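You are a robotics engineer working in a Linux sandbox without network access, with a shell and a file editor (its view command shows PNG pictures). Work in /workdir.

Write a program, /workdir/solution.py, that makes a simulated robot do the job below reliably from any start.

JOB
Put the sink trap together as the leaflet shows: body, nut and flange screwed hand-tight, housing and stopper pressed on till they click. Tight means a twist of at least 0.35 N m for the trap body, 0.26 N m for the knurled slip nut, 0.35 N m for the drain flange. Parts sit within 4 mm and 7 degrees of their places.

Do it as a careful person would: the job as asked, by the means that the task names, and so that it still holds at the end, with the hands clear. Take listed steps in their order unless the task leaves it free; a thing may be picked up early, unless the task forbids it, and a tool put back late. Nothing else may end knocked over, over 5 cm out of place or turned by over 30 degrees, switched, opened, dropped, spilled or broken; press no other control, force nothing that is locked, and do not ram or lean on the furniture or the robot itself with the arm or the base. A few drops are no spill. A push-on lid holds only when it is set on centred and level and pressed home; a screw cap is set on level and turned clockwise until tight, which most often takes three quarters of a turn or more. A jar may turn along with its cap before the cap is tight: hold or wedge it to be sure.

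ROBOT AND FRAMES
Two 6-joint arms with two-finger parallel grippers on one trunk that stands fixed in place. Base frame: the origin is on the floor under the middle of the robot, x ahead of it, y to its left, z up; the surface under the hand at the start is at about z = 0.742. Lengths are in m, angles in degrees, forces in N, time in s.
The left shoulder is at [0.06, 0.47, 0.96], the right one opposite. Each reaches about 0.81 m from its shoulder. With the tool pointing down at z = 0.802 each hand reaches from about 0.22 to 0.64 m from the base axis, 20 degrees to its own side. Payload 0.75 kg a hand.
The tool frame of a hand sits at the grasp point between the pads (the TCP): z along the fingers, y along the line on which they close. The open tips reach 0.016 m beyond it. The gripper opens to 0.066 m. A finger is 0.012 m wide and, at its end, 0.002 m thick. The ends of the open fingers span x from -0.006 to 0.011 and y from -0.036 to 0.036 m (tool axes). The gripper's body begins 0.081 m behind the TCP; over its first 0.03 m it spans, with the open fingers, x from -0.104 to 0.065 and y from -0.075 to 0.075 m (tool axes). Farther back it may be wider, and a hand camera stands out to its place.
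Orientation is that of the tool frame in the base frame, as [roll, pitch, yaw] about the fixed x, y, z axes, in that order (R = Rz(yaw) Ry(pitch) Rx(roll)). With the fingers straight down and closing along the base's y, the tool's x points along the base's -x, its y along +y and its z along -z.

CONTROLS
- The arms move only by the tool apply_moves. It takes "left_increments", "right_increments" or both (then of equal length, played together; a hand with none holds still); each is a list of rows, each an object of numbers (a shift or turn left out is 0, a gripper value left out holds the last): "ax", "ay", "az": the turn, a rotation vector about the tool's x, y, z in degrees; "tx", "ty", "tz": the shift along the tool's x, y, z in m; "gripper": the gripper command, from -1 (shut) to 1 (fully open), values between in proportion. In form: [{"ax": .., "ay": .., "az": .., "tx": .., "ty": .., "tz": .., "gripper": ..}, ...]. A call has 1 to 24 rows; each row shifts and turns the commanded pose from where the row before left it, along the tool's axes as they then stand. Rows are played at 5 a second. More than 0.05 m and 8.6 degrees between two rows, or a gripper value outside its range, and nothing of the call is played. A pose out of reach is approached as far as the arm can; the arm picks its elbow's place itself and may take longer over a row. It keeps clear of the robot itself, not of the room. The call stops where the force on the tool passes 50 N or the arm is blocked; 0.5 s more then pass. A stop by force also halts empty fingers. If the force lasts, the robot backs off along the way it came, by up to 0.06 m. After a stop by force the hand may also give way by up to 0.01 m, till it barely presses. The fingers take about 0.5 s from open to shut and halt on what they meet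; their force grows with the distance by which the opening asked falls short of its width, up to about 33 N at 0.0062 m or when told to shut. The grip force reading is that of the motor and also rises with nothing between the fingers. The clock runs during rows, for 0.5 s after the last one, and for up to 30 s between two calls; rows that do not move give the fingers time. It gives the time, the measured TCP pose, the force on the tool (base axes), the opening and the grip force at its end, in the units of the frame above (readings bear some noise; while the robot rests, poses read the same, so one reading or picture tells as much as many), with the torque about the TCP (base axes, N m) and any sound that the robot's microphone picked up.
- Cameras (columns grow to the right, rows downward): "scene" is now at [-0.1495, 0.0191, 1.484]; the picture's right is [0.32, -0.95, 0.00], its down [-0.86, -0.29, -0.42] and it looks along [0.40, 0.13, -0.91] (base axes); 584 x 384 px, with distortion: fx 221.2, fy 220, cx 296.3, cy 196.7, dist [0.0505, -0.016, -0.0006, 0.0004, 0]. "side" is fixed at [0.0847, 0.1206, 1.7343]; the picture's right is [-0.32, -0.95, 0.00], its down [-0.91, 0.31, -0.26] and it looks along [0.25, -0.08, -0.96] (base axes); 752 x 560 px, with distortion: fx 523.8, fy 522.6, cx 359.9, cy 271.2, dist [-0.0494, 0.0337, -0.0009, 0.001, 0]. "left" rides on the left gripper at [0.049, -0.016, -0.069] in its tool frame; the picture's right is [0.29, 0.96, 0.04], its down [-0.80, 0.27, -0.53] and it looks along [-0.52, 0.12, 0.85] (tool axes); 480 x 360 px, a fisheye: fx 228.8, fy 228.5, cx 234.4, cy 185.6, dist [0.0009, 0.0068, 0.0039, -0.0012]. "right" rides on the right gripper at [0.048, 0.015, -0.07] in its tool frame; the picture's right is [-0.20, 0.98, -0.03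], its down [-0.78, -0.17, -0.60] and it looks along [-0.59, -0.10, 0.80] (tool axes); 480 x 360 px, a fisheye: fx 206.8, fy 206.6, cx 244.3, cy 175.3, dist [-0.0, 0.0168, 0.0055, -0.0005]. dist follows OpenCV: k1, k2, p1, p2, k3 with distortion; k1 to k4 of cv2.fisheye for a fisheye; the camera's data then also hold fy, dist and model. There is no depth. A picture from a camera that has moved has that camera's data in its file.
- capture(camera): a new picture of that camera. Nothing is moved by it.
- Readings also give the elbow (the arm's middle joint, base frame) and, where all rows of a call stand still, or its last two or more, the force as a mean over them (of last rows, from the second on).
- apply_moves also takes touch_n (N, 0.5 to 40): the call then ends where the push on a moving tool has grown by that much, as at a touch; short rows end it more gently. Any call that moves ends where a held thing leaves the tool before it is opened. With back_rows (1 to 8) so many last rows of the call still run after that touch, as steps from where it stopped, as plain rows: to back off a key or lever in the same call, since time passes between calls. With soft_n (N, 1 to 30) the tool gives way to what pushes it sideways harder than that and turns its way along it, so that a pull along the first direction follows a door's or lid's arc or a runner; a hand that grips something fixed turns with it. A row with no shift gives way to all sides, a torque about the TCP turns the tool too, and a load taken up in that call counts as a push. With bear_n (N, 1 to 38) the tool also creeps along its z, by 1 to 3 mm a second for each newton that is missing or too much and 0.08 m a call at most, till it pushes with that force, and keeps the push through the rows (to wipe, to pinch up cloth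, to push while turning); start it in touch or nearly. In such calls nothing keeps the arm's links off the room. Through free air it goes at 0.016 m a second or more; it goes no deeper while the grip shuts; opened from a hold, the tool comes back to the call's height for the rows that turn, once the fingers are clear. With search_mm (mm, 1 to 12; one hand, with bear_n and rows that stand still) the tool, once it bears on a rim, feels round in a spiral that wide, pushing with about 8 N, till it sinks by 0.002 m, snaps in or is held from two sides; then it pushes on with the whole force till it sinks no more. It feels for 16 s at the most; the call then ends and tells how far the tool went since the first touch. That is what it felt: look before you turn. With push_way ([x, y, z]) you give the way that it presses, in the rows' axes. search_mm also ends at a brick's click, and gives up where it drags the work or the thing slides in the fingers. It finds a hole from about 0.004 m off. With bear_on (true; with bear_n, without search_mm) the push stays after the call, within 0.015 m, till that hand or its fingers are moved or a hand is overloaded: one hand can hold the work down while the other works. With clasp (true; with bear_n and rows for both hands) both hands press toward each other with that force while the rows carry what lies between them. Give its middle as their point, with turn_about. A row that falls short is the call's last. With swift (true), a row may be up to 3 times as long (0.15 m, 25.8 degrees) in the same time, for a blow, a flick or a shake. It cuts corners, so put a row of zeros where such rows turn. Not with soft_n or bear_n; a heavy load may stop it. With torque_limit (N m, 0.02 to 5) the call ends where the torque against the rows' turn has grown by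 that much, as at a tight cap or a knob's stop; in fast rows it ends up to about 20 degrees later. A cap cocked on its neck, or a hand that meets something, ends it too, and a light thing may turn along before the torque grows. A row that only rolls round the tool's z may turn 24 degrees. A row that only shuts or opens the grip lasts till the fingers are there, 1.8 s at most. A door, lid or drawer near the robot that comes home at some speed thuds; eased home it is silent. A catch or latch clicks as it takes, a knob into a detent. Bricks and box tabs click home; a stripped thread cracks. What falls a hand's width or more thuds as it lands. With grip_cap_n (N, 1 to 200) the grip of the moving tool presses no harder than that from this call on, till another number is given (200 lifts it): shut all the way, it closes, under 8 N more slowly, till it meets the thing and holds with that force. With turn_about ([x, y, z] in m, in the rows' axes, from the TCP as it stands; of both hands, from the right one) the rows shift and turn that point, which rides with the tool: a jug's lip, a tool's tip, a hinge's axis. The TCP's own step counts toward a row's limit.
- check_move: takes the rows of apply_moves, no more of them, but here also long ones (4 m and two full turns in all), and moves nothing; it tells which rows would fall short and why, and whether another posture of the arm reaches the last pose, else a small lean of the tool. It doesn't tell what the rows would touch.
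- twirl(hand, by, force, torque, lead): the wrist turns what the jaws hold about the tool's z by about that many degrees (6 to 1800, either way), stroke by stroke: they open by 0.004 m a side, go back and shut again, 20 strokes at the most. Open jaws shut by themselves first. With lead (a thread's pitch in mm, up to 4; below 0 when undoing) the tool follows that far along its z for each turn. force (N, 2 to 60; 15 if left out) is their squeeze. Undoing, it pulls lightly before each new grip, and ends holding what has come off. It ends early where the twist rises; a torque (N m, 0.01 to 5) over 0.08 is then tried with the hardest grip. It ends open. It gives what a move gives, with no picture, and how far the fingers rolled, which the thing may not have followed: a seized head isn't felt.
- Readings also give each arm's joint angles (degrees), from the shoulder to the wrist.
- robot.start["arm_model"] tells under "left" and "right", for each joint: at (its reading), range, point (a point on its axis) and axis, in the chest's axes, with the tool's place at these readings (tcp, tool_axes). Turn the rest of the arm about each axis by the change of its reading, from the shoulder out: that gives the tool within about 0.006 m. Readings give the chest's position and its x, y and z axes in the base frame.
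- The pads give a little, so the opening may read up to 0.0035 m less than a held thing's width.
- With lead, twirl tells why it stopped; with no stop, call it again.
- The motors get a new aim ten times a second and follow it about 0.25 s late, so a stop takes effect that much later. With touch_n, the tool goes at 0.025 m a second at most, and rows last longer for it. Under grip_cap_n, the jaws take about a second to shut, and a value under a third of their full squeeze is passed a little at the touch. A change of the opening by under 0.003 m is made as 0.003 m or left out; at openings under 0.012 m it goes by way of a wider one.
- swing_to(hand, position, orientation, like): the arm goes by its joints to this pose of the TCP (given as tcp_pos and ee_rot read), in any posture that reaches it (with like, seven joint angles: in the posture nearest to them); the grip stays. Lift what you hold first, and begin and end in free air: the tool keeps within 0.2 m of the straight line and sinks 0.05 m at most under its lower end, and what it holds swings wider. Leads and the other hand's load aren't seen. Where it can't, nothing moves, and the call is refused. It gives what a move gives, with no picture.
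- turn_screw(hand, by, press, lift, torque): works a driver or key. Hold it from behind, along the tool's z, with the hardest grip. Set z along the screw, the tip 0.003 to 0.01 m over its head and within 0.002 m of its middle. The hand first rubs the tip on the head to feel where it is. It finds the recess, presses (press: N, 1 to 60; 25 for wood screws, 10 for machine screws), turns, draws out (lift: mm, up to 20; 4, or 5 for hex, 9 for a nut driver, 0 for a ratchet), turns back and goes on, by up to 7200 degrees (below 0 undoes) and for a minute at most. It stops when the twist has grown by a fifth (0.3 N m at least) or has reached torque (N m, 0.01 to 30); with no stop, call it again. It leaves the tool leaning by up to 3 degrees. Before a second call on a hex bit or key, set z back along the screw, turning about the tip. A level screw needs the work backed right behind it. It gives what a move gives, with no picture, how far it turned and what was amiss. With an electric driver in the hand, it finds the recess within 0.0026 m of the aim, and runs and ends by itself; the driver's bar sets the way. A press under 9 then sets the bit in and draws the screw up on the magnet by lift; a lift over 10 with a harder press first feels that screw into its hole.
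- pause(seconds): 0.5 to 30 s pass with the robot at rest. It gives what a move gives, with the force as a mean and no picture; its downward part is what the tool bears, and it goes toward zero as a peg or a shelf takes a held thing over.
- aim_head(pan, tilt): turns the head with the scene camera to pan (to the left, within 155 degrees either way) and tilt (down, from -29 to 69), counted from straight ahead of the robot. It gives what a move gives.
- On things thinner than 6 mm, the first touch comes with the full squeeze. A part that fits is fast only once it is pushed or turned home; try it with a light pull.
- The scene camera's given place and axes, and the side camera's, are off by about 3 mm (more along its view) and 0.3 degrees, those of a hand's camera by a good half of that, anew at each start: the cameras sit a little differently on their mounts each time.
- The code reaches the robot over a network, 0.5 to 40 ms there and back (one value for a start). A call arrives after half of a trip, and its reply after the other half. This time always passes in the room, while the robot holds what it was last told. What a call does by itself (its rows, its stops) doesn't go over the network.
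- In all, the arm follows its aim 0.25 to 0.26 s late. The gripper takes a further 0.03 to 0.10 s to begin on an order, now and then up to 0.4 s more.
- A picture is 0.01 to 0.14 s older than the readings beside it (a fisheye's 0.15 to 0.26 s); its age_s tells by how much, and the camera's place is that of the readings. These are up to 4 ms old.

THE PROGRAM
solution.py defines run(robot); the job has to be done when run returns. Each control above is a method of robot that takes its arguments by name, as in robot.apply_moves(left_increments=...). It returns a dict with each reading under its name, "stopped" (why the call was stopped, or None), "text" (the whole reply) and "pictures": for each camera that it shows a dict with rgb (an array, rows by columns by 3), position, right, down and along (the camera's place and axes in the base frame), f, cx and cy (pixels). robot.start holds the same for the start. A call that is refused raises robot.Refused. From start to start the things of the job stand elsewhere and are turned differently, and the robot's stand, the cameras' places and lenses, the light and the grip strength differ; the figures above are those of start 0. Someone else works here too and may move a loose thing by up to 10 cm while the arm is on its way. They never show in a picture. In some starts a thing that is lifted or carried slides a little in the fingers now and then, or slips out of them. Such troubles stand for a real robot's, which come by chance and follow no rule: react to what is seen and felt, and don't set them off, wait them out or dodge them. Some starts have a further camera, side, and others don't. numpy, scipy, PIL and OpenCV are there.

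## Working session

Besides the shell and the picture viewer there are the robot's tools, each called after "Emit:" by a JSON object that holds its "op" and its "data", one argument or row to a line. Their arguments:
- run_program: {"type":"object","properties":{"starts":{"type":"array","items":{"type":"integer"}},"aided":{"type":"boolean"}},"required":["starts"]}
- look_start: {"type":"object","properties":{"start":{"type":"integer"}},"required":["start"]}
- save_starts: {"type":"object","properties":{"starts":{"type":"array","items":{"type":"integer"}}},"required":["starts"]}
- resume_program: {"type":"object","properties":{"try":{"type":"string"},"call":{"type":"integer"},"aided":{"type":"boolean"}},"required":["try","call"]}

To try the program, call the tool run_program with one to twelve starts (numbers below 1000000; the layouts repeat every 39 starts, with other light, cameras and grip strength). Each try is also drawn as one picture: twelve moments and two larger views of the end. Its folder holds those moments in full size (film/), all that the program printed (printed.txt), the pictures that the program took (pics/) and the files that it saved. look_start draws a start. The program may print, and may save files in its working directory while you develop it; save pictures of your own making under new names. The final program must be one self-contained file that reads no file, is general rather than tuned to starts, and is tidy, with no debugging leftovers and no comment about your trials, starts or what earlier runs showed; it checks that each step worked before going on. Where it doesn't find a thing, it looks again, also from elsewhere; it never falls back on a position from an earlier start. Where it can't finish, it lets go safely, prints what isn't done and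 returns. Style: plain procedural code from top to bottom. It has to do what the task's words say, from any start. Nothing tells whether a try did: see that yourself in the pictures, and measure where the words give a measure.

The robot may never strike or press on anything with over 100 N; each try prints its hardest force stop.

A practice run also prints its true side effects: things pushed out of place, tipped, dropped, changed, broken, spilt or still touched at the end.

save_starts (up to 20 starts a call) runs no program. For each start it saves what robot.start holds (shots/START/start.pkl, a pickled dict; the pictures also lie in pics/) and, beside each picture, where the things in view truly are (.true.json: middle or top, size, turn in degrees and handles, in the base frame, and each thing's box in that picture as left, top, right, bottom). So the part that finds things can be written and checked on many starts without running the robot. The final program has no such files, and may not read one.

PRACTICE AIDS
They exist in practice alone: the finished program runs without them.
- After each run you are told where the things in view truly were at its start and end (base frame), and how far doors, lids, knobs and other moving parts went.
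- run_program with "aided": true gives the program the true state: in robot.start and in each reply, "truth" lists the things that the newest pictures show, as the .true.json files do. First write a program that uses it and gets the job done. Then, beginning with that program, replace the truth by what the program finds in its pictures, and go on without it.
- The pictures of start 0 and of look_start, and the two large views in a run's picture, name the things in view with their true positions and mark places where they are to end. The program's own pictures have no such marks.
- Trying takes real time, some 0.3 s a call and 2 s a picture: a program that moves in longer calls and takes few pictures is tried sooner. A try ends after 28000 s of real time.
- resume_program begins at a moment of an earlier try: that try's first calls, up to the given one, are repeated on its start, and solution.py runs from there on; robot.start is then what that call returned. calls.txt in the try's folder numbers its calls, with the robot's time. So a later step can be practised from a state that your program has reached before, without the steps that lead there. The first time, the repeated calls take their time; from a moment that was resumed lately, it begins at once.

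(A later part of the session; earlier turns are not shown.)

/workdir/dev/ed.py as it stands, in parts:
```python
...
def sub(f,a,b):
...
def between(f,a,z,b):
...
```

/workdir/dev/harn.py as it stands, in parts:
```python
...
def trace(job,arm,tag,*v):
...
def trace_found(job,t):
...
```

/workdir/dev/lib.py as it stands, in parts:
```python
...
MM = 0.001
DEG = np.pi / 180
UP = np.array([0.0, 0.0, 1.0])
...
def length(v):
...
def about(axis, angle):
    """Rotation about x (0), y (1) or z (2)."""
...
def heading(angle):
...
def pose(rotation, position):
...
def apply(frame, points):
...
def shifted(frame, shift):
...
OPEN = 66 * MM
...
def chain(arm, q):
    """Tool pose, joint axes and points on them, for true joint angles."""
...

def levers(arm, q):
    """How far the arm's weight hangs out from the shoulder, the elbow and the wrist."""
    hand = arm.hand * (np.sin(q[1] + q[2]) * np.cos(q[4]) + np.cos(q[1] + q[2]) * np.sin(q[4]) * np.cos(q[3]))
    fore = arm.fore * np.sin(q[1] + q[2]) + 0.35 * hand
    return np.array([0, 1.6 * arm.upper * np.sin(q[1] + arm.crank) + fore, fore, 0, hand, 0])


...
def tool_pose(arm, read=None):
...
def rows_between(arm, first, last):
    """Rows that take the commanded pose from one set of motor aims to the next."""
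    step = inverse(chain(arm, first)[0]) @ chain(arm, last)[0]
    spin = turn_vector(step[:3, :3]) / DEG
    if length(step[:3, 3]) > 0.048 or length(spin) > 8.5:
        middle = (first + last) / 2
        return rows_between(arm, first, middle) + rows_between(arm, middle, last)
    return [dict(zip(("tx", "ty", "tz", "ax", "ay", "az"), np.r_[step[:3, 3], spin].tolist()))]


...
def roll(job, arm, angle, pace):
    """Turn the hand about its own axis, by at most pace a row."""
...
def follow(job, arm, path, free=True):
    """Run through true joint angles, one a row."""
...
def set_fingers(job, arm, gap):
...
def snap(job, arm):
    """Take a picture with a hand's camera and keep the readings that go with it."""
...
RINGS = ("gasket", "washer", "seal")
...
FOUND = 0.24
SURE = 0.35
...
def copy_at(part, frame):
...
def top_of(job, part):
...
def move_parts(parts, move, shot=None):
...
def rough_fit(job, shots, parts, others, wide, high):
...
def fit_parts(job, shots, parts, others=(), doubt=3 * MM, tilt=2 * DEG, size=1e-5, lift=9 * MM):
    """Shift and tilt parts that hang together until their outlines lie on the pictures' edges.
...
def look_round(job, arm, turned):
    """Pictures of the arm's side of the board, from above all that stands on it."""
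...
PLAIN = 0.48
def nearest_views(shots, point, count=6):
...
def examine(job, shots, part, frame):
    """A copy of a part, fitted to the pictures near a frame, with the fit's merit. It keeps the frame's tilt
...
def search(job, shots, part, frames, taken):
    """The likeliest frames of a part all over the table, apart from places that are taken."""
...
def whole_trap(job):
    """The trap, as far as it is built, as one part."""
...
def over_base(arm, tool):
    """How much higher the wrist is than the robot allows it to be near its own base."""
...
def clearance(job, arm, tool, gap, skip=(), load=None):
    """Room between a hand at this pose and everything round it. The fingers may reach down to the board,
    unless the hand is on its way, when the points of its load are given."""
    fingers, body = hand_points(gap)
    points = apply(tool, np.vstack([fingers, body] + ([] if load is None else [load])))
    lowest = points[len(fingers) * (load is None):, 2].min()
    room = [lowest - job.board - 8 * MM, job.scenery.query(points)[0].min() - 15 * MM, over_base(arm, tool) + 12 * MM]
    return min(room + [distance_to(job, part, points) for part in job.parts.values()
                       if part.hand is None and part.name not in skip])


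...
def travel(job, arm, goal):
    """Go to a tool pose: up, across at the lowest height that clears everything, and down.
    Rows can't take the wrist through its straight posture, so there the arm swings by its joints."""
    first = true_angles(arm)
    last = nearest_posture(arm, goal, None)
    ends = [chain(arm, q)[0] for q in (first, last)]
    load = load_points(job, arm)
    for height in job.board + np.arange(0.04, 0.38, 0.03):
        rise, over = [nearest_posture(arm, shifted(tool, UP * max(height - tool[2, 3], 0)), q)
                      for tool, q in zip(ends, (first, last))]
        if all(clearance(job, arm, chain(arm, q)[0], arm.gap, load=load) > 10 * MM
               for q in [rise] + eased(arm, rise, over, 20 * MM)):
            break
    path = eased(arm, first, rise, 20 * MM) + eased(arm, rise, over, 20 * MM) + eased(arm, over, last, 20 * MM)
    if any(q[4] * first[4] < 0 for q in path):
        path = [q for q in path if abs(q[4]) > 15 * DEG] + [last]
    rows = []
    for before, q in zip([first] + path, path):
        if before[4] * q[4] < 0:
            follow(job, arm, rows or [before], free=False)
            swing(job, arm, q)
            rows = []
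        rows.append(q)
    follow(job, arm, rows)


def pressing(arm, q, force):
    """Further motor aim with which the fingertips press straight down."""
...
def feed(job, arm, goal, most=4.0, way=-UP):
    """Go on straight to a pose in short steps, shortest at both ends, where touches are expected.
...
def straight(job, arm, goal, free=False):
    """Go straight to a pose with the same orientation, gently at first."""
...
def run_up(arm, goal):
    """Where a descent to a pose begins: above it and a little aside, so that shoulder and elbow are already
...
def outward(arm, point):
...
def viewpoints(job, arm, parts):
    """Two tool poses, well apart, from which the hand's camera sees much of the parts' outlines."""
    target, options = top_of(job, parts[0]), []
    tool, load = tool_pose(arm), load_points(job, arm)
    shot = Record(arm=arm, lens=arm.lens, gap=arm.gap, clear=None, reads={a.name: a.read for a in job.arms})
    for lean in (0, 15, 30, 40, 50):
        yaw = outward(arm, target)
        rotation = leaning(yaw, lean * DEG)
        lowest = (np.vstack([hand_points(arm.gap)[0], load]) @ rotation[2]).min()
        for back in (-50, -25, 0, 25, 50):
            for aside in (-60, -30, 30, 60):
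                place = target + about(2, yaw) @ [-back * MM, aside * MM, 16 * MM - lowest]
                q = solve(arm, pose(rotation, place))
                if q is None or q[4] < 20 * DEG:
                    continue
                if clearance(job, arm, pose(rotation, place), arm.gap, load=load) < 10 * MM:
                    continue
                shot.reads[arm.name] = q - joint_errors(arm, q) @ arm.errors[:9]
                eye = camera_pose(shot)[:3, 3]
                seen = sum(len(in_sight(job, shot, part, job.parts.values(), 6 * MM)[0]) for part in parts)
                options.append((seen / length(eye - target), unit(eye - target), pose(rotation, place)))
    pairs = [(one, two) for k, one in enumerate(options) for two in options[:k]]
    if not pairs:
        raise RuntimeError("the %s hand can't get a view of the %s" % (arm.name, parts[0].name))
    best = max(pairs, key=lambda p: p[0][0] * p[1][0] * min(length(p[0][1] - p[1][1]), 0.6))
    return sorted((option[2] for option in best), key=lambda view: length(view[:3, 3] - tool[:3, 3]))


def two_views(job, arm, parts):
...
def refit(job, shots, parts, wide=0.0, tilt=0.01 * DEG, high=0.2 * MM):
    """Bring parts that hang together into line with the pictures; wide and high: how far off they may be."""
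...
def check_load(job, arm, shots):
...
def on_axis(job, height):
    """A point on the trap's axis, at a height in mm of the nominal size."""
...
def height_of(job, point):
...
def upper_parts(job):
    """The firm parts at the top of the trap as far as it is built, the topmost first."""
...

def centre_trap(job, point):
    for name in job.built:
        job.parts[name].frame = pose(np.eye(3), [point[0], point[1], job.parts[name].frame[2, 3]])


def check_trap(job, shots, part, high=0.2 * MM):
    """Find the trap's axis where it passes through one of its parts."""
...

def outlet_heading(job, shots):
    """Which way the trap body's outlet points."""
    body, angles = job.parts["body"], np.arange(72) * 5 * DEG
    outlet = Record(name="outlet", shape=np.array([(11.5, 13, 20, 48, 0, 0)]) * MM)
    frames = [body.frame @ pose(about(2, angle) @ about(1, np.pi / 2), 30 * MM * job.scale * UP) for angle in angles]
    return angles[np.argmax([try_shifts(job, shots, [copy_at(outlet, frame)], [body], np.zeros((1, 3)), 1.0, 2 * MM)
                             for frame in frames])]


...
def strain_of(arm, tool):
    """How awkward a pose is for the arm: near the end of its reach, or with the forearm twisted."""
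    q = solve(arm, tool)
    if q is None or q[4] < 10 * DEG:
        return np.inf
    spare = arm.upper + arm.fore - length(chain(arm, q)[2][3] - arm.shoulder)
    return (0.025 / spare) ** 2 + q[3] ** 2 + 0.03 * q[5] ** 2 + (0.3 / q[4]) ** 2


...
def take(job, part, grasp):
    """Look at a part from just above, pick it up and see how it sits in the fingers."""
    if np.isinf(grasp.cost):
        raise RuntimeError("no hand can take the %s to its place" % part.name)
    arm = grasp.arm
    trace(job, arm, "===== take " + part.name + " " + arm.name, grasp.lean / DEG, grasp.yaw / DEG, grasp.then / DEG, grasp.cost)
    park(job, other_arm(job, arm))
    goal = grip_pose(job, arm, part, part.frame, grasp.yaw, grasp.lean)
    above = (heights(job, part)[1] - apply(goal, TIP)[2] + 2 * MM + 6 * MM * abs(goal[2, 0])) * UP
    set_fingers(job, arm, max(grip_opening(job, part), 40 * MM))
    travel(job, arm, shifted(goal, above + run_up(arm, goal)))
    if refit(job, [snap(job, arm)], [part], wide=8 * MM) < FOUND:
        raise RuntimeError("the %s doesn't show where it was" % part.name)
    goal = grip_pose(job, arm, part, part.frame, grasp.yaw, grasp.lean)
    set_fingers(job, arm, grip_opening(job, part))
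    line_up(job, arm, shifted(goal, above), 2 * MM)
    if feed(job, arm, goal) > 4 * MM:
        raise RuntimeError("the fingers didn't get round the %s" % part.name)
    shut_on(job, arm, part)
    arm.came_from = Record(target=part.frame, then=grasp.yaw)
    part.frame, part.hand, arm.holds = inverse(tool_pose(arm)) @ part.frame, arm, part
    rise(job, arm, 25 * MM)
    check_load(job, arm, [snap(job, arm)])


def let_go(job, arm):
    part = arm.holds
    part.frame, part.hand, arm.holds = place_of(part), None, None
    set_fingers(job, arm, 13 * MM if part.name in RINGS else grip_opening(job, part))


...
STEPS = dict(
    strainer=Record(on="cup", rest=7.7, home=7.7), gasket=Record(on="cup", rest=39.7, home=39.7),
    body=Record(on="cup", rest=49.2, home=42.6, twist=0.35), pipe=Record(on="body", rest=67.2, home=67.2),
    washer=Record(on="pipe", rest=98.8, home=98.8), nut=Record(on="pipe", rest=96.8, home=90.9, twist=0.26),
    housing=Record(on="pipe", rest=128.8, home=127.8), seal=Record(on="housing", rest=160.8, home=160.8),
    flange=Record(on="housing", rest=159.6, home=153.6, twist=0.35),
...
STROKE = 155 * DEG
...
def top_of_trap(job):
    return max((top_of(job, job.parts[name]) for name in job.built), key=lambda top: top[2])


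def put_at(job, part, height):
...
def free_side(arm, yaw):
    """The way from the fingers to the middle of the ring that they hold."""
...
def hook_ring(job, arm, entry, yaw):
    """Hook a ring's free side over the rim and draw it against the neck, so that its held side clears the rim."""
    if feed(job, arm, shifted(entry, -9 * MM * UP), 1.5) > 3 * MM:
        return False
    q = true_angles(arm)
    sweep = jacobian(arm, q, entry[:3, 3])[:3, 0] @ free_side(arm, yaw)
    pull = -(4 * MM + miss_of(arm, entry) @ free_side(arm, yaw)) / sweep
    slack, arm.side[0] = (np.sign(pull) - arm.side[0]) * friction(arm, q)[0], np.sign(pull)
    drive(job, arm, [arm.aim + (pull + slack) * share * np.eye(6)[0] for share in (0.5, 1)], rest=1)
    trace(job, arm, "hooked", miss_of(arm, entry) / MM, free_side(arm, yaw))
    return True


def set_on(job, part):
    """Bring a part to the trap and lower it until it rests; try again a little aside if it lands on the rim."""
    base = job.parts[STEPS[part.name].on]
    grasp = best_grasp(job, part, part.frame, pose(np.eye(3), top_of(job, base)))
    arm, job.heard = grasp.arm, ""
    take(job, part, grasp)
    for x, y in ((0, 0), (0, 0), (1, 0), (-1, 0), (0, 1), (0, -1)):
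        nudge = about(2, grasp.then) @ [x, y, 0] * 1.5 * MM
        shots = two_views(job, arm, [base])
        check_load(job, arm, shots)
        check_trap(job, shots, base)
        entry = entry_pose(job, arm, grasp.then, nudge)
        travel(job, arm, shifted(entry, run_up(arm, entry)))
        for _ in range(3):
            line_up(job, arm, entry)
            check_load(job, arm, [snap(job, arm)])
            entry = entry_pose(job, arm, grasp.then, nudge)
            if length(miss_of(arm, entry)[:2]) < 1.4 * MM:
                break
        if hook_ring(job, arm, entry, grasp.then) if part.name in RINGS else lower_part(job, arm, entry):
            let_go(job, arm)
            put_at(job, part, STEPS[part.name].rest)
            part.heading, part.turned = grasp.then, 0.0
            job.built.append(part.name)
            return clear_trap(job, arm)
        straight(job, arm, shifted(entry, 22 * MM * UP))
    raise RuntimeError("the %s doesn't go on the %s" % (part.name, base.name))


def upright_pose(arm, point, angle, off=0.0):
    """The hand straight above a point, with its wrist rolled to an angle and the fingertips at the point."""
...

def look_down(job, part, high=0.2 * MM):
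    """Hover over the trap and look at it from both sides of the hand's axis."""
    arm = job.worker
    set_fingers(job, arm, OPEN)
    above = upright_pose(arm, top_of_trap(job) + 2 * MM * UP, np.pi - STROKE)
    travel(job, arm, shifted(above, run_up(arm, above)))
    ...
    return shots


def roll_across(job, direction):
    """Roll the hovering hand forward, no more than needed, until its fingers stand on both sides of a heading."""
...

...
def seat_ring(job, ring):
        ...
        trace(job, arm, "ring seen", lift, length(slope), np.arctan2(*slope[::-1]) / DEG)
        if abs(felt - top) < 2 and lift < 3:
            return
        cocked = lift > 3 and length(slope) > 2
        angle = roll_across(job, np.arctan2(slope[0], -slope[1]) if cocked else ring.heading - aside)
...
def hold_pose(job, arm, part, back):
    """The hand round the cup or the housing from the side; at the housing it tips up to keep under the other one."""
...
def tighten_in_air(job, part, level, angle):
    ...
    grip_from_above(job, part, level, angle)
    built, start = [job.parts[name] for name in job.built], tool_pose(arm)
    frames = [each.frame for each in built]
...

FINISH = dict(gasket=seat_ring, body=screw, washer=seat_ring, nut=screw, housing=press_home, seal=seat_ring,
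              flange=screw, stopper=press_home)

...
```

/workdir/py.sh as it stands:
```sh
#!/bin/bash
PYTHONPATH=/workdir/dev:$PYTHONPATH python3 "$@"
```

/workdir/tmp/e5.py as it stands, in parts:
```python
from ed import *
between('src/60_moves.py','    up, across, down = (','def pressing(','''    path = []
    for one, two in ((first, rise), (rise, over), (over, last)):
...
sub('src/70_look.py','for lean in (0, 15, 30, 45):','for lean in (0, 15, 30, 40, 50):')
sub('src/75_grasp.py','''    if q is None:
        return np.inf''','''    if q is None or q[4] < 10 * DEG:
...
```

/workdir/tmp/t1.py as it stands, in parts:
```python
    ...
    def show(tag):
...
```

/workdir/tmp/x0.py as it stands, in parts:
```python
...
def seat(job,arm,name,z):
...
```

```bash
cd /workdir && cat src/50_survey.py src/30_cam.py dev/harness.py dev/res.sh dev/ed.py dev/tr.sh build.sh; cat dev/logger.py; cat dev/off.py
```

```text
# ---------------------------------------------------------------- looking round

PARKED = np.array([5, 0, 85, 0, 90, 0]) * DEG
FINGERS_DOWN = np.diag([-1.0, 1.0, -1.0])
OVERVIEWS = [(0.33, 0.38, 0.93, 10, 0), (0.28, 0.22, 0.91, 0, -12), (0.30, 0.06, 0.91, -10, -5),
             (0.42, 0.03, 0.90, 10, 8), (0.56, 0.06, 0.91, -40, 25), (0.52, 0.20, 0.90, 20, 0),
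             (0.52, 0.34, 0.92, 70, -10), (0.42, 0.22, 0.89, 110, 0)]
SLANT_VIEWS = [(0.44, 0.15, 0.92, 185, 0), (0.40, 0.15, 0.89, -80, 0), (0.36, 0.12, 1.02, 15, 5),
               (0.50, 0.10, 0.92, 25, 35), (0.46, 0.02, 0.93, 40, 85), (0.38, -0.02, 0.94, 55, 80)]


def survey_pose(arm, x, y, z, yaw, lean):
    """A pose on the arm's own side; yaw counts toward the other side, lean away from the shoulder."""
    side = np.sign(arm.shoulder[1])
    place = np.array([x, side * y, z])
    outward = unit((place - arm.shoulder) * [1, 1, 0])
    return pose(turn(np.cross(outward, UP) * lean * DEG) @ about(2, -side * yaw * DEG) @ FINGERS_DOWN, place)


def survey(job, arm):
    """Pictures of the board and the leaflet from many postures of one arm."""
    shots = []
    for place in OVERVIEWS + SLANT_VIEWS:
        q = solve(arm, survey_pose(arm, *place))
        swing(job, arm, q)
        follow(job, arm, [q])
        shots.append(snap(job, arm))
    swing(job, arm, PARKED)
    return shots


def look_round(job, arm, turned):
    """Pictures of the arm's side of the board, from above all that stands on it."""
    park(job, other_arm(job, arm))
    set_fingers(job, arm, OPEN)
    shots, lowest = [], max(heights(job, part)[1] for part in job.parts.values()) + 40 * MM
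    for x, y, z, yaw, lean in OVERVIEWS:
        travel(job, arm, survey_pose(arm, x, y, max(z, lowest), yaw + turned, lean))
        shots.append(snap(job, arm))
    return shots


# ---------------------------------------------------------------- cameras

def snap(job, arm):
    """Take a picture with a hand's camera and keep the readings that go with it."""
    lens = job.robot.capture(camera=arm.name)["pictures"][arm.name]
    told = pose(Rotation.from_matrix(np.array([lens["right"], lens["down"], lens["along"]]).T).as_matrix(),
                lens["position"])
    arm.lens = lens
    if arm.mount is None:
        arm.mount = inverse(chain(arm, arm.read)[0]) @ told
    return Record(arm=arm, lens=lens, rgb=np.ascontiguousarray(lens["rgb"], np.uint8), gap=arm.gap,
                  reads={each.name: each.read.copy() for each in job.arms}, smooth=None, clear=None, maps={})


def camera_in_tool(arm):
    return pose(turn(arm.errors[12:]) @ arm.mount[:3, :3], arm.mount[:3, 3] + arm.errors[9:12])


def camera_pose(shot):
    return tool_pose(shot.arm, shot.reads[shot.arm.name]) @ camera_in_tool(shot.arm)


def to_pixels(lens, points):
    """Fisheye projection of points given in the camera's frame."""
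    across = np.hypot(points[..., 0], points[..., 1]) + 1e-12
    angle = np.arctan2(across, points[..., 2])
    bent = angle * np.polyval(np.r_[lens["dist"][3::-1], 1], np.minimum(angle, 1.5) ** 2)
    return points[..., :2] * (bent / across)[..., None] * [lens["f"], lens["fy"]] + [lens["cx"], lens["cy"]]


def to_rays(lens, pixels):
    flat = (np.asarray(pixels, float) - [lens["cx"], lens["cy"]]) / [lens["f"], lens["fy"]]
    bent = angle = length(flat)[..., None]
    for _ in range(8):
        angle = bent / np.polyval(np.r_[lens["dist"][3::-1], 1], np.minimum(angle, 1.5) ** 2)
    return np.concatenate([unit(flat) * np.sin(angle), np.cos(angle)], -1)


def project(shot, points):
    return to_pixels(shot.lens, apply(inverse(camera_pose(shot)), points))


def sample(image, pixels):
    """Image values at an array of pixel positions; zero outside the picture."""
    flat = pixels.reshape(-1, 2).astype(np.float32)
    grid = np.resize(flat, (len(flat) // 1024 + 1, 1024, 2))
    values = cv2.remap(image, grid, None, cv2.INTER_LINEAR)
    return values.reshape((-1,) + image.shape[2:])[:len(flat)].reshape(pixels.shape[:-1] + image.shape[2:])
LONG={'cup':'trap cup','strainer':'hair strainer','gasket':'black gasket','body':'trap body','pipe':'inlet pipe','washer':'blue slip washer','nut':'knurled slip nut','housing':'brass drain housing','seal':'red basin seal','flange':'drain flange','stopper':'pop-up stopper'}
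SCALES=[.93,.948,1.056,.948,.927,.962,.945,.929,1.079,1.023,1.041,.931,.931,1.021,.948,1.072,1.079,1.021,.946,.999,1.033,.967,1.04,1.019,1.072,.931]
def true_part(truth,name,s):
    t=truth[LONG[name]]; c=np.array(t['centre'],float); y=(t['yaw']+90)*DEG
    if name=='body': c=c-10.2*MM*s*heading(y)
    c[2]-=SHAPES[name][-1][3]*MM*s/2
    return make_part(name,pose(about(2,y),c))
def tilt_of(F): return angle_between(F[:3,2],UP)/DEG
np.set_printoptions(precision=2,suppress=True,linewidth=220,sign=' ',floatmode='fixed')
import pickle,copy,time
def checkpoint(job):
    r=job.robot; sh=getattr(job,'shots',None); job.robot=None; job.shots=None
    pickle.dump(job,open('state_%d.pkl'%r.n,'wb')); job.robot=r; job.shots=sh; print('checkpoint',r.n)
def restore(robot,run,n):
    job=pickle.load(open('/workdir/runs/%s/state_%d.pkl'%(run,n),'rb')); job.robot=Logged(robot); job.robot.n=n; job.heard=''
    for p in job.parts.values(): p.shape=np.array(SHAPES[p.name])*MM
    return job
def near_views(shots,p,n=8):
    c=p.frame[:3,3]+UP*p.shape[-1,3]
    v=[s for s in shots if sample(clear_view(s),project(s,c[None]))[0]>0]
    return sorted(v,key=lambda s:length(camera_pose(s)[:3,3]-c))[:n]
def parts_from_truth(job,shots,truth):
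    job.scale=truth['inlet pipe']['size'][2]/.075
    off=np.zeros(3)
    for it in range(3):
        job.parts={}; d=[]
        for n in SHAPES:
            p=true_part(truth,n,job.scale); c=p.frame[:3,3].copy(); p.frame[:3,3]+=off
            fit_parts(job,near_views(shots,p),[p],doubt=(5,3,2)[it]*MM,tilt=(8 if truth[LONG[n]].get('tilt',0)>3 else .1)*DEG,size=.01 if it==1 and n in('seal','gasket') else 1e-5); job.parts[n]=p; d.append(p.frame[:3,3]-c)
        off=np.median(d,0)
    job.off=off; job.board=job.parts['seal'].frame[2,3]-7.5*MM
def setup(robot):
    robot=Logged(robot); s=robot.start
    job=Record(robot=robot,heard='',arms=[make_arm(s,h) for h in('left','right')]); take_readings(job,s)
    for a in job.arms: swing(job,a,PARKED)
    shots=[x for a in job.arms for x in survey(job,a)]
    cal=calibrate(job,shots); parts_from_truth(job,shots,robot.truth); map_surroundings(job,cal.points); job.built=[]; print('scale',job.scale,'off',job.off/MM)
    checkpoint(job); return job
def state(job,arm,tag=''):
    T=tool_pose(arm); r=job.reply
    snd=[l for l in r['text'].split('\n') if 'ound' in l or 'click' in l or 'hear' in l]
    print(job.robot.n,tag,'tip',(apply(T,TIP)-[0,0,job.board])/MM,'gap %.1f gf %.1f'%(arm.gap/MM,r[arm.name+'_gripper_force']),'F',arm.force,'M',arm.moment,'dq',(arm.aim-arm.read)/DEG,r['stopped'] or '',*snd)
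VERBOSE=[True]
def trace(job,arm,tag,*v):
    r=job.reply; snd=[l for l in r['text'].split('\n') if 'ound' in l or 'click' in l or 'hear' in l]
    if tag=='down': tag='  down want %.1f miss %s push %.1f'%(v[0]/MM,v[1]/MM,v[2])
    elif tag=='shut': tag='shut w %.1f'%(v[0]/MM)
    else: tag=tag+' '+' '.join(str(np.round(x,2)) for x in v)
    print(job.robot.n,tag,'| z %.1f'%((apply(tool_pose(arm),TIP)[2]-job.board)/MM/job.scale),'gap %.1f'%(arm.gap/MM),'F',arm.force,'Mz %.2f'%arm.moment[2],r['stopped'] or '',*snd,file=LOG(),flush=True)
_log=[]
def LOG():
    if not _log: _log.append(open('trace.txt','w'))
    return _log[0]
def say(*a): print(*a,file=LOG(),flush=True)
def trace_fit(job,shots,parts,b,sc):
    a=place_of(parts[0],shots[0])
    say(job.robot.n,'fit',parts[0].name,'x%d'%len(parts),'held' if parts[0].hand else '','score %.2f'%sc,'moved',(a[:3,3]-b[:3,3])/MM,'tilt',a[:2,2]/DEG,'z %.1f'%((a[2,3]-job.board)/MM/job.scale),truth_note(job,parts[0],a))
    job.robot.note('look',errors=[x.errors for x in job.arms],scale=job.scale,fit=[p.name for p in parts],parts={p.name:(p.frame,p.hand and p.hand.name) for p in job.parts.values()},label=parts[0].name+' %.2f'%sc,count=len(shots))
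def tell(job,*names):
    T=job.robot.truth; c=true_part(T,'cup',job.scale).frame[:3,3]
    for n in names:
        if LONG[n] in T: t=T[LONG[n]]; say('  true',n,(true_part(T,n,job.scale).frame[:3,3]-(c if n!='cup' else 0))/MM/(job.scale if n!='cup' else 1),'yaw',t['yaw'],'tilt',t.get('tilt'),'@',t['n'])
def truth_note(job,p,a):
    t=job.robot.truth.get(LONG[p.name])
    if not t or t['n']<job.robot.n-1 or not hasattr(job,'off'): return ''
    c=true_part(job.robot.truth,p.name,job.scale).frame[:3,3]+UP*p.shape[-1,3]*job.scale/2
    return '| err %s ttilt %s yaw %s'%((apply(place_of(p),UP*p.shape[-1,3]*job.scale/2)-c-job.off)/MM,t.get('tilt'),t['yaw'])
def trace_found(job,t):
    say('  found',t.name,'%.2f'%t.merit,t.frame[:3,3]/MM-[0,0,job.board/MM],'tilt %.0f'%tilt_of(t.frame))
def trace_trouble(job,e):
    import traceback
    print('   at call',job.robot.n); say(job.robot.n,'TROUBLE',e,[f.name for f in traceback.extract_tb(e.__traceback__)][1:])
    if job.robot.truth and hasattr(job,'scale'): job.robot.capture(camera='scene'); tell(job,*SHAPES)
def trace_done(job,part):
    print(part.name,'done at %.0f s'%job.reply['t'],end=' ')
    if job.robot.truth: tell(job,*job.built[-2:])
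    checkpoint(job)
_run,_find=run,find_everything
def find_everything(job):
    _find(job); T=job.robot.truth
    if T:
        d=np.array([middle_of(job,p)-(T[LONG[n]]['centre'] if n!='body' else middle_of(job,true_part(T,n,job.scale))) for n,p in job.parts.items()]); job.off=np.median(d,0)
        print('off',job.off/MM,'worst %.1f'%(length(d-job.off).max()/MM),end=' ')
    print('scale %.3f'%job.scale,end=' '); checkpoint(job)
def run(robot): _run(Logged(robot))
#!/bin/bash
# res.sh RUN_startK N first [last] : build a program that resumes at checkpoint N with the parts first..last
cd /workdir
cat > tmp/tr.py <<EOT
def run(robot):
    job=restore(robot,'$1',$2); names=list(SHAPES)
    build_all(job,names[names.index('$3'):names.index('${4:-stopper}')+1])
RETRIES=${5:-0}
EOT
./build.sh tmp/tr.py
def _p(f): return '/workdir/'+f if '/' in f else '/workdir/src/'+f+'.py'
def sub(f,a,b):
    f=_p(f); s=open(f).read(); assert s.count(a)==1,(f,a,s.count(a)); open(f,'w').write(s.replace(a,b))
def between(f,a,z,b):
    f=_p(f); s=open(f).read(); i=s.index(a); j=s.index(z,i) if z else len(s); open(f,'w').write(s[:i]+b+s[j:])
#!/bin/bash
# tr.sh RUN [first last]: short trace
awk -v a=${2:-0} -v b=${3:-99999} '{if ($1+0>0) n=$1} n>=a && n<=b' /workdir/runs/$1/trace.txt | grep -v ' down \|found\| fit \| turn \| bear \|reached\| shut ' | sed 's/ | z .* F / F/' | cut -c1-150
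#!/bin/bash
# build.sh            -> final solution.py ; build.sh test.py -> solution.py with logger and a test's run()
cd /workdir
cat src/*.py > dev/lib.py; (echo "from lib import *"; cat dev/harness.py) > dev/harn.py
if [ -z "$1" ]; then cp dev/lib.py solution.py; else cat dev/lib.py dev/logger.py dev/harness.py "$@" > solution.py; fi
python3 -m py_compile solution.py
import pickle, time, numpy as np
class Logged:
    """Development proxy: appends every call and reply (without pixels) to log.pkl."""
    def __init__(self, robot):
        self._r=robot; self.start=robot.start; self.Refused=robot.Refused; self.n=0
        self._f=open('log.pkl','wb'); self.truth={}
        self._put('start',{},robot.start)
    def _put(self,name,k,r):
        for t in r.get('truth') or []: self.truth[t['name']]=dict(t,n=self.n)
        r=dict(r); r['pictures']={c:{a:b for a,b in p.items() if a!='rgb'} for c,p in r.get('pictures',{}).items()}
        pickle.dump((self.n,name,k,r),self._f); self._f.flush()
    def note(self,tag,**k):
        pickle.dump((self.n,'note:'+tag,k,{}),self._f); self._f.flush()
    def __getattr__(self,name):
        def call(**k):
            self.n+=1
            try: r=getattr(self._r,name)(**k)
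            except self.Refused as e:
                self._put(name,k,{'refused':str(e)}); raise
            self._put(name,k,r); return r
        return call
def read(d):
    out=[]
    with open(d+'/log.pkl','rb') as f:
        while True:
            try: out.append(pickle.load(f))
            except EOFError: return out
"""Offline helpers: load a run's log and pictures as the program had them."""
import sys,glob,pickle,json,time
sys.path.insert(0,'/workdir/dev')
from harn import *
from logger import read
from mont import mont
np.set_printoptions(precision=2,suppress=True,linewidth=220,sign=' ',floatmode='fixed')
def rundir(k):
    if isinstance(k,str) and "_" in k: return "/workdir/runs/%03d_start%s"%(int(k.split("_")[0]),k.split("_")[1])
    return glob.glob(f'/workdir/runs/{int(k):03d}_*')[0]
def load(k,job=None,limit=10**9):
    d=rundir(k); L=read(d); s=L[0][3]
    files=sorted((f for f in glob.glob(d+'/pics/*.png') if '/000_' not in f),key=lambda f:int(f.split('/')[-1].split('_')[0]))
    ncap=sum(x[1]=='capture' for x in L); files=files[len(files)-ncap:]
    if job is None: job=Record(arms=[make_arm(s,h) for h in('left','right')],truth={})
    shots=[];i=0; job.notes=[]; job.heard=''
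    for n,name,kw,r in L:
        if name.startswith('note:'): job.notes.append((n,name[5:],kw,len(shots)))
        for t in r.get('truth') or []: job.truth.setdefault(t['name'],t)
        if 'left_tcp_pos' in r: take_readings(job,r)
        if name=='capture':
            c=kw['camera']; f=files[i]; i+=1; assert f.endswith(c+'.png')
            if c not in('left','right'): continue
            if len(shots)>=limit: break
            r['pictures'][c]['rgb']=cv2.imread(f)[...,::-1]
            job.robot=Record(capture=lambda camera:r)
            sh=snap(job,job.arms[c=='right']); sh.n=n; sh.file=f; sh.truth={t['name']:t for t in r.get('truth') or []}; shots.append(sh)
    return job,shots
def crop(shot,c,half=.04,px=400,up=UP):
    """Pinhole view centred on point c; returns the picture and a projector."""
    C=camera_pose(shot); e=C[:3,3]; z=unit(c-e); x=unit(np.cross(z,up)); y=np.cross(z,x); d=length(c-e)
    g=(np.arange(px)-(px-1)/2)*2*half/px; a,b=np.meshgrid(g,g)
    uv=project(shot,c+a[...,None]*x+b[...,None]*y).astype('f4')
    im=cv2.remap(np.ascontiguousarray(shot.rgb[...,::-1]),uv,None,cv2.INTER_CUBIC)
    def pr(P):
        v=P-e; return np.stack([v@x,v@y],-1)/(v@z)[...,None]*d*px/2/half+(px-1)/2
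    return im,pr
def loadcal(k):
    job,shots=load(k,limit=28); e,reads,r=pickle.load(open(f'/workdir/tmp/cal_{k}.pkl','rb'))
    for a,x in zip(job.arms,e): a.errors=x
    for s,x in zip(shots,reads): s.reads[s.arm.name]=x
    job.cal=r; job.scale=SCALES[int(k.split('_')[1])]
    return job,shots
def overlay(job,shot,parts,half=.04,px=300,others=(),c=None):
    F=place_of(parts[0],shot); c=apply(F,UP*parts[0].shape[-1,3]*job.scale*.6) if c is None else c
    im,pr=crop(shot,c,half,px,up=np.array([.01,0,1]))
    for p in parts:
        e=edges_near(job,shot,p,[*parts,*others]); w,_=likeness(e,.6)
        for u,k in zip(pr(e.points),w): cv2.circle(im,np.round(u*16).astype(int).tolist(),14,(0,255,0) if k>.3 else (255,0,255),-1,cv2.LINE_AA,4)
    return im
def views(shots,p,n=8):
    c=p.frame[:3,3]+UP*p.shape[-1,3]
    v=[s for s in shots if sample(clear_view(s),project(s,c[None]))[0]>0]
    return sorted(v,key=lambda s:length(camera_pose(s)[:3,3]-c))[:n]
```

```bash
cd /workdir && cp -r src tmp/src_048 && grep -h "found trap" runs/04*/trace.txt | head -20; cat tmp/z1.py | head -60; grep -n "upper_parts\|whole_trap\|check_trap" src/*.py
```

```text
  found trap 0.79 [392.30 135.73  -0.35] tilt 0
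  found trap 0.60 [ 343.91   25.85    0.58] tilt 0
  found trap 0.59 [344.26  27.43  -0.01] tilt 0
  found trap 0.61 [ 344.81   26.81    0.43] tilt 0
  found trap 0.53 [ 363.65 -108.03   -0.64] tilt 0
  found trap 0.67 [341.30  28.69  -2.34] tilt 0
  found trap 0.60 [342.20  31.36  -0.65] tilt 0
  found trap 0.58 [343.19  29.21  -0.28] tilt 0
  found trap 0.58 [346.14  25.40  -0.63] tilt 0
  found trap 0.55 [348.61  25.63  -0.97] tilt 1
  found trap 0.57 [346.35  26.65  -1.84] tilt 0
  found trap 0.54 [346.73  26.12  -1.19] tilt 0
  found trap 0.75 [ 424.92 -101.25   -1.04] tilt 0
  found trap 0.75 [ 424.77 -101.27   -0.90] tilt 0
  found trap 0.68 [ 413.23 -107.51   -2.66] tilt 0
  found trap 0.71 [ 416.82 -104.26   -2.37] tilt 0
  found trap 0.58 [411.41 -95.92  -2.71] tilt 0
  found trap 0.82 [ 436.54 -112.79    0.66] tilt 0
  found trap 0.68 [ 435.99 -113.57   -0.37] tilt 0
  found trap 0.66 [ 436.65 -114.02   -0.64] tilt 0
from off import *
import harn, lib
lib.trace_fit=lambda *a:None
def groups(k):
    d=rundir(k); job=pickle.load(open(glob.glob(d+'/state_*.pkl')[0],'rb')); job.truth={}
    job,shots=load(k,job); done=set()
    for n,tag,kw,i in job.notes:
        if tag!='look' or (n,kw['fit'][0]) in done: continue
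        done.add((n,kw['fit'][0]))
        for a,e in zip(job.arms,kw['errors']): a.errors=e
        job.scale=kw['scale']
        for nm,(F,h) in kw['parts'].items():
            job.parts[nm]=p=make_part(nm,F); p.hand=h and job.arms[h=='right']
        yield job,shots[i-kw['count']:i],[job.parts[x] for x in kw['fit']],float(kw['label'].split()[1]),n
        for s in shots[i-kw['count']:i]: s.smooth=None; s.maps={}; s.clear=None
if __name__=='__main__':
  for k in sys.argv[1:]:
    one,two=[],[]; last=None
    for job,shots,parts,sc,n in groups(k):
        if parts[0].hand: continue
        key=(parts[0].name,shots[0].arm.name,len(shots),abs(shots[0].reads[shots[0].arm.name][5]-shots[-1].reads[shots[0].arm.name][5])>2)
        if key==last: continue
        last=key; z=parts[0].frame[2,3]
        s=refit(job,shots,parts,wide=5*MM,high=6*MM)
        (one if len(shots)==1 else two).append('%s%s %+.1f(%.0f>%.0f)'%(parts[0].name[:3],shots[0].arm.name[0].upper()+'v'*int(key[3]),(parts[0].frame[2,3]-z)/MM,sc*100,s*100))
    print(k,'TAKE',' '.join(one)); print('   TRAP',' '.join(two),flush=True)
src/55_find.py:165:def whole_trap(job):
src/55_find.py:180:        things += [whole_trap(job)] if job.built else []
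src/70_look.py:80:def upper_parts(job):
src/70_look.py:92:def check_trap(job, shots, part, high=0.2 * MM):
src/70_look.py:94:    parts = upper_parts(job)
src/80_build.py:84:        check_trap(job, shots, base)
src/80_build.py:118:    check_trap(job, shots, part, high)
src/80_build.py:226:    check_trap(job, shots, part, 2 * MM)
```

```bash
cd /workdir && cat > tmp/e.py <<'EOF'
import sys; sys.path.insert(0,'/workdir/dev')
from ed import *
# A
sub('20_arm','''    """Rows that take the commanded pose from one set of motor aims to the next."""
''','''    """Rows that take the commanded pose from one set of motor aims to the next. The shoulder can lift
    an outstretched arm only slowly."""
''')
sub('20_arm','''    if length(step[:3, 3]) > 0.048 or length(spin) > 8.5:
''','''    lift = np.interp(levers(arm, first)[1], (0.5, 0.72), (6, 1)) * DEG
    if length(step[:3, 3]) > 0.048 or length(spin) > 8.5 or first[1] - last[1] > lift:
''')
sub('20_arm','''def levers(arm, q):''','''def spare_reach(arm, q):
    return arm.upper + arm.fore - length(chain(arm, q)[2][3] - arm.shoulder)


def levers(arm, q):''')
sub('75_grasp','''    spare = arm.upper + arm.fore - length(chain(arm, q)[2][3] - arm.shoulder)
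    return (0.025 / spare) ** 2 +''','''    return (0.025 / spare_reach(arm, q)) ** 2 +''')
sub('60_moves','''        rows.append(q)
    follow(job, arm, rows)
''','''        rows.append(q)
    follow(job, arm, rows)
    if length((tool_pose(arm) - ends[1])[:3, 3]) > 25 * MM:
        raise RuntimeError("the %s arm didn't get where it was sent" % arm.name)
''')
sub('70_look','if q is None or q[4] < 20 * DEG:','if q is None or q[4] < 20 * DEG or spare_reach(arm, q) < 22 * MM:')
# F
sub('60_moves','''    room = [lowest - job.board - 8 * MM, job.scenery.query(points)[0].min() - 15 * MM, over_base(arm, tool) + 12 * MM]
''','''    x, _, z = apply(tool, body[body[:, 2] > -0.14]).T
    room = [lowest - job.board - 8 * MM, job.scenery.query(points)[0].min() - 15 * MM,
            over_base(arm, tool) + 12 * MM, np.maximum(x - 0.166, z - 0.836).min()]
''')
# E
between('70_look','def upper_parts(job):','def centre_trap','''def parts_near(job, part):
    """A part of the trap and the firm parts that are about as high, the topmost first."""
    parts = [job.parts[name] for name in job.built if name == part.name or name not in RINGS + ("strainer",)]
    parts.sort(key=lambda each: -top_of(job, each)[2])
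    return [each for each in parts if abs(top_of(job, each) - top_of(job, part))[2] < 50 * MM]


''')
between('70_look','def check_trap(','def outlet_heading','''def check_trap(job, shots, part, high=0.2 * MM, error=0.2 * MM):
    """Find the trap's axis where it passes through a part, whose height on the trap may be off by high.
    Returns how much higher, within an error, the whole trap shows to this hand than it was reckoned."""
    parts = parts_near(job, part)
    frames = [each.frame for each in parts]
    for wide in (0, 36 * MM):
        for each, frame in zip(parts, frames):
            each.frame = frame
        rough_fit(job, shots, parts, job.parts.values(), wide, 0)
        if refit(job, shots, parts, wide=9 * MM, high=error) > SURE:
            break
    higher = (parts[0].frame - frames[0])[2, 3] * UP
    centre_trap(job, parts[0].frame[:3, 3])
    score = refit(job, shots, [part], high=high)
    centre_trap(job, part.frame[:3, 3])
    move_parts(parts, pose(np.eye(3), -higher))
    if score < FOUND:
        raise RuntimeError("the %s doesn't show where it was" % part.name)
    return higher


''')
sub('75_grasp','[part], wide=8 * MM) < FOUND','[part], wide=8 * MM, high=5 * MM) < FOUND')
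sub('80_build','''        nudge = about(2, grasp.then) @ [x, y, 0] * 1.5 * MM
        shots = two_views(job, arm, [base])
        check_load(job, arm, shots)
        check_trap(job, shots, base)
''','''        shots = two_views(job, arm, [base])
        check_load(job, arm, shots)
        nudge = about(2, grasp.then) @ [x, y, 0] * 1.5 * MM + check_trap(job, shots, base, error=7 * MM)
''')
sub('80_build','''    check_trap(job, shots, part, 2 * MM)
    if feed(job, arm, hold_pose(job, arm, part, 0), 4, heading(outward(arm, top_of_trap(job)))) > 3 * MM:
''','''    higher = check_trap(job, shots, part, error=8 * MM)
    goal = shifted(hold_pose(job, arm, part, 0), higher)
    if feed(job, arm, goal, 4, heading(outward(arm, top_of_trap(job)))) > 3 * MM:
''')
between('80_build','def look_down(','def roll_across','''def look_down(job, part, high=0.2 * MM, error=0.2 * MM):
    """Hover over the trap and look at it from both sides of the hand's axis."""
    arm = job.worker
    set_fingers(job, arm, OPEN)
    above = upright_pose(arm, top_of_trap(job) + 2 * MM * UP, np.pi - STROKE)
    travel(job, arm, shifted(above, run_up(arm, above)))
    shots = [snap(job, arm)]
    roll(job, arm, -np.pi, 23 * DEG)
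    shots.append(snap(job, arm))
    move_parts(trap_parts(job), pose(np.eye(3), check_trap(job, shots, part, high, error)))
    return shots


def see_seated(job, part):
    """See that a part that only stands in the trap has sunk to its seat."""
    look_down(job, part, 1.5 * MM, 6 * MM)
    trace(job, job.worker, "seated", height_of(job, part.frame[:3, 3]) - STEPS[part.name].home, (job.parts["cup"].frame[2, 3] - job.board) / MM)
    if abs(height_of(job, part.frame[:3, 3]) - STEPS[part.name].home) > 3.5:
        raise RuntimeError("the %s isn't in its seat" % part.name)
    put_at(job, part, STEPS[part.name].home)


''')
sub('70_look','''def parts_near(''','''def trap_parts(job):
    return [job.parts[name] for name in job.built]


def parts_near(''')
sub('70_look','''    parts = [job.parts[name] for name in job.built if name == part.name or name not in RINGS + ("strainer",)]
''','''    parts = [each for each in trap_parts(job) if each is part or each.name not in RINGS + ("strainer",)]
''')
sub('70_look','''    for name in job.built:
        job.parts[name].frame = pose(np.eye(3), [point[0], point[1], job.parts[name].frame[2, 3]])
''','''    for part in trap_parts(job):
        part.frame = pose(np.eye(3), [point[0], point[1], part.frame[2, 3]])
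''')
sub('80_build','max((top_of(job, job.parts[name]) for name in job.built), key','max((top_of(job, part) for part in trap_parts(job)), key')
sub('80_build','built, start = [job.parts[name] for name in job.built], tool_pose(arm)','built, start = trap_parts(job), tool_pose(arm)')
sub('80_build','''FINISH = dict(gasket=seat_ring, body=screw, washer=seat_ring, nut=screw, housing=press_home, seal=seat_ring,
              flange=screw, stopper=press_home)''','''FINISH = dict(strainer=see_seated, gasket=seat_ring, body=screw, pipe=see_seated, washer=seat_ring, nut=screw,
              housing=press_home, seal=seat_ring, flange=screw, stopper=press_home)''')
# D
sub('80_build','''        if abs(felt - top) < 2 and lift < 3:
            return
''','''        if felt + lift < top - 2.3:
            break
        if felt < top + (3.5 if ring.name == "gasket" else 2) and lift < 4.5:
            return
''')
# C
sub('80_build','shifted(entry, -9 * MM * UP), 1.5)','shifted(entry, -8 * MM * UP), 1.5)')
sub('80_build','''            let_go(job, arm)
            put_at(job, part, STEPS[part.name].rest)
''','''            away = shifted(tool_pose(arm), 2 * MM * UP + 1.5 * MM * free_side(arm, grasp.then))
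            let_go(job, arm)
            if part.name in RINGS:
                straight(job, arm, away)
            put_at(job, part, STEPS[part.name].rest)
''')
EOF
./py.sh tmp/e.py; ./build.sh tmp/t0.py; for s in 1 2 4 15; do dev/tr.sh 044_start$s | grep "ring\|hooked" | cut -c1-70 | tr '\n' ';' | sed 's/F \[[^;]*//g'; echo; done
```

```text
288 hooked [-0.54  0.64 -8.77] [-0.86 -0.52 -0.00] F[-1.20  0.70  2.00;298 ring seen 7.0 2.55 11.31 F[-3.30 -4.40  0.50] Mz -0.02 ;319 ring felt 0.93 F[ 0.90 -0.70 15.60] Mz 0.06 ;327 ring seen 6.5 3.0 0.0 F[ 4.60  4.80 -1.20] Mz -0.01 ;354 ring seen 6.5 4.74 18.43 F[ 1.30  1.10 -1.80] Mz 0.01 ;380 ring felt 1.0 F[-0.50 -3.00 19.20] Mz 0.08 ;388 ring seen 0.5 3.54 -171.87 F[-1.00  0.00 -0.80] Mz 0.01 ;734 hooked [ 0.81  1.13 -9.51] [-0.86 -0.52 -0.00] F[-0.10  0.50  1.90;743 ring seen 0.0 0.0 0.0 F[ 1.70  1.80  0.90] Mz 0.00 ;766 ring felt 0.22 F[-0.40  0.10 14.70] Mz 0.03 ;774 ring seen 0.0 0.0 0.0 F[ 3.80  3.70  0.00] Mz 0.02 ;1185 hooked [ 1.35  1.26 -9.26] [-0.86 -0.51 -0.00] F[-0.10 -1.60  2.3;1194 ring seen 0.0 0.0 0.0 F[-1.50  0.10  0.80] Mz 0.02 ;1211 ring felt 0.32 F[-0.50 -0.60 20.00] Mz 0.00 ;1219 ring seen 0.0 0.0 0.0 F[ 0.70 -0.70  0.10] Mz 0.02 ;
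348 hooked [ 0.81  0.83 -9.49] [-0.84 -0.54 -0.00] F[-0.90  0.90  1.20;357 ring seen 6.5 3.61 56.31 F[-2.10 -1.40 -0.40] Mz -0.01 ;390 ring felt 0.38 F[ 0.40 -0.10 16.70] Mz -0.06 ;399 ring seen 2.0 1.8 33.69 F[-3.10 -2.70 -0.50] Mz -0.01 ;745 hooked [ 2.31  0.75 -9.62] [-0.84 -0.54 -0.00] F[ 1.10 -1.30  2.40;754 ring seen 0.0 0.0 0.0 F[ 1.00  0.00  0.60] Mz -0.01 ;777 ring felt -0.1 F[-1.30 -2.00 15.70] Mz 0.02 ;786 ring seen 0.0 0.0 0.0 F[ 3.30  5.00 -0.50] Mz -0.03 ;1199 hooked [ 1.51 -0.62 -9.68] [-0.73  0.69  0.00] F[ 0.20 -0.20  1.7;1206 ring seen 0.0 0.0 0.0 F[ 1.10  1.20  1.10] Mz 0.02 ;1222 ring felt 0.1 F[  0.90   0.30  15.00] Mz 0.00 ;1230 ring seen 0.0 0.0 0.0 F[ 2.90  3.00 -0.80] Mz 0.01 ;
292 hooked [  1.06   0.98 -10.20] [-0.85 -0.52 -0.00] F[ 0.70 -2.80  1;301 ring seen 7.0 3.35 26.57 F[-1.40 -1.90  1.40] Mz 0.01 ;323 ring felt 3.01 F[-1.10 -0.40 14.20] Mz 0.00 ;331 ring seen 4.0 1.12 63.43 F[-0.70  0.50  0.20] Mz -0.02 ;351 ring felt 3.08 F[-2.60 -3.80 15.50] Mz -0.05 ;360 ring seen 3.5 1.8 56.31 F[ 1.60  2.30 -1.90] Mz 0.04 ;396 ring felt 2.13 F[-0.60 -0.70 15.20] Mz 0.02 ;404 ring seen 3.5 1.12 63.43 F[ 1.80  2.50 -2.30] Mz -0.03 ;425 ring felt 2.11 F[-2.60 -3.10 14.60] Mz -0.08 ;434 ring seen 3.5 1.58 71.57 F[ 0.00 -0.40  0.80] Mz 0.04 ;460 ring felt 2.03 F[-1.60 -2.40 14.80] Mz -0.02 ;468 ring seen 3.5 1.12 63.43 F[ 2.80  1.70 -2.00] Mz 0.02 ;488 ring felt 2.54 F[-7.00 -7.30 15.70] Mz -0.06 ;496 ring seen 3.5 1.12 63.43 F[ 4.50  4.70 -1.50] Mz 0.00 ;516 ring felt 1.68 F[-4.70 -3.30 17.30] Mz -0.01 ;525 ring seen 3.0 1.8 56.31 F[ 3.90  3.30 -1.90] Mz 0.02 ;555 ring felt 1.66 F[-2.90 -2.40 17.30] Mz -0.05 ;564 ring seen 3.0 1.8 56.31 F[ 0.40  0.80 -2.20] Mz -0.01 ;590 ring felt 1.28 F[ 0.30 -0.60 15.10] Mz -0.03 ;598 ring seen 3.0 1.8 56.31 F[ 2.50  2.90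 -1.60] Mz 0.01 ;617 ring felt 1.44 F[-1.10 -1.70 14.00] Mz -0.05 ;620 TROUBLE the gasket isn't felt in its seat ['add_part', 'seat_ring';670 ring seen 3.0 1.8 56.31 F[ 0.00  0.60  0.20] Mz -0.04 ;690 ring felt 1.61 F[-5.90 -5.00 14.30] Mz -0.06 ;699 ring seen 3.0 1.8 56.31 F[ 2.20  1.20 -2.50] Mz 0.04 ;721 ring felt 1.37 F[-6.90 -7.70 16.40] Mz 0.00 ;730 ring seen 3.0 1.8 56.31 F[ 1.50  0.10 -0.70] Mz -0.03 ;759 ring felt 1.56 F[-8.40 -6.70 15.80] Mz -0.05 ;767 ring seen 3.0 1.8 56.31 F[ 0.90  1.30 -2.30] Mz 0.02 ;787 ring felt 1.08 F[-0.70 -2.10 15.40] Mz -0.01 ;796 ring seen 2.0 2.24 63.43 F[-1.20 -1.10  0.30] Mz 0.00 ;1256 hooked [ 1.04  1.08 -8.55] [-0.85 -0.53 -0.00] F[ 1.20 -0.60  0.7;1265 ring seen 0.0 0.0 0.0 F[ 0.00 -0.90  0.60] Mz 0.00 ;1289 ring felt 0.89 F[-1.90 -1.90 16.40] Mz 0.01 ;1298 ring seen 0.0 0.0 0.0 F[ 1.70  1.50 -0.30] Mz 0.00 ;1721 hooked [ 2.39  1.36 -9.30] [-0.85 -0.52 -0.00] F[-0.40  0.60  1.4;1730 ring seen 0.0 0.0 0.0 F[ 0.70  0.70  0.70] Mz -0.02 ;1743 ring felt 1.05 F[  1.40   2.30  15.00] Mz -0.03 ;1752 ring seen 0.0 0.0 0.0 F[ 2.60  2.30 -0.80] Mz 0.03 ;
222 hooked [ 1.22  0.70 -8.83] [-0.84 -0.54 -0.00] F[ 1.40 -2.20  0.80;229 ring seen 1.0 1.0 0.0 F[ 2.30 -2.50 -1.10] Mz -0.03 ;268 ring felt -0.08 F[-2.60  3.00 17.50] Mz -0.03 ;276 ring seen 1.0 3.16 -71.57 F[ 2.60 -3.10 -1.20] Mz 0.00 ;634 hooked [  1.79   1.48 -10.43] [-0.84 -0.54 -0.00] F[ 0.90 -0.50  2;641 ring seen 0.0 0.0 0.0 F[-0.50  1.00  0.10] Mz -0.02 ;664 ring felt 0.03 F[-0.70 -0.20 15.50] Mz 0.00 ;672 ring seen 0.0 0.0 0.0 F[ 4.10 -5.50  0.50] Mz 0.00 ;1114 hooked [  1.48   0.06 -10.24] [-0.84 -0.54 -0.00] F[ 0.80 -1.20  ;1121 ring seen 0.0 0.0 0.0 F[-1.00  2.20 -0.10] Mz 0.01 ;1135 ring felt -0.01 F[ 1.30 -0.60 14.90] Mz -0.03 ;1143 ring seen 0.0 0.0 0.0 F[ 3.30 -5.20  0.70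] Mz 0.00 ;
```

```bash
cd /workdir && cat > tmp/e.py <<'EOF'
import sys; sys.path.insert(0,'/workdir/dev')
from ed import *
between('55_find','def whole_trap(job):',None,'''def as_one(job, parts):
    """Parts that stand in one another, the cup first, as one part."""
    tubes = np.vstack([part.shape + (part.frame - parts[0].frame)[2, 3] / job.scale * np.array([0, 0, 1, 1, 0, 0])
                       for part in parts if part.name not in RINGS + ("strainer",)])
    return Record(name="trap", shape=tubes[tubes[:, 3].argsort()], frame=parts[0].frame, hand=None)


def find_trap(job, shots, traps, known):
    """The best fit of any of the trap's possible shapes, where it stood or else anywhere on the table."""
    trials = [examine(job, shots, trap, trap.frame) for trap in traps]
    if max(trial.merit for trial in trials) < PLAIN:
        trials += [examine(job, shots, trap, frame) for trap in traps
                   for frame in search(job, shots, trap, [np.eye(4)], known)]
    [trace_found(job, trial) for trial in trials]
    return max(trials, key=lambda trial: trial.merit)


def shows_on_trap(job, shots, part):
    """Whether a firm part shows at its frame on the trap."""
    trial, views = copy_at(part, part.frame), nearest_views(shots, top_of(job, part))
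    rough_fit(job, views, [trial], trap_parts(job), 3 * MM, 6 * MM)
    score = fit_parts(job, views, [trial], trap_parts(job), doubt=1.5 * MM, lift=1 * MM)
    trace(job, job.worker, "shows on trap", score, (trial.frame - part.frame)[:3, 3] / MM)
    return part.name not in RINGS and score > SURE


def look_again(job, part):
    """Look over the whole board for what has moved or fallen, and from elsewhere if the trap or the part whose
    turn it is doesn't show. That part may have come off the trap, or have dropped into its place on it."""
    shots, traps = [], []
    if job.built:
        seated = copy_at(part, pose(np.eye(3), on_axis(job, STEPS[part.name].rest)))
        if part.name in job.built:
            seated.frame = job.parts[job.built.pop()].frame
        traps = [as_one(job, trap_parts(job) + more) for more in ([], [seated])]
    for turned in (0, 60):
        shots += [shot for arm in job.arms for shot in look_round(job, arm, turned)]
EOF
echo
```

```text
(no output)
```

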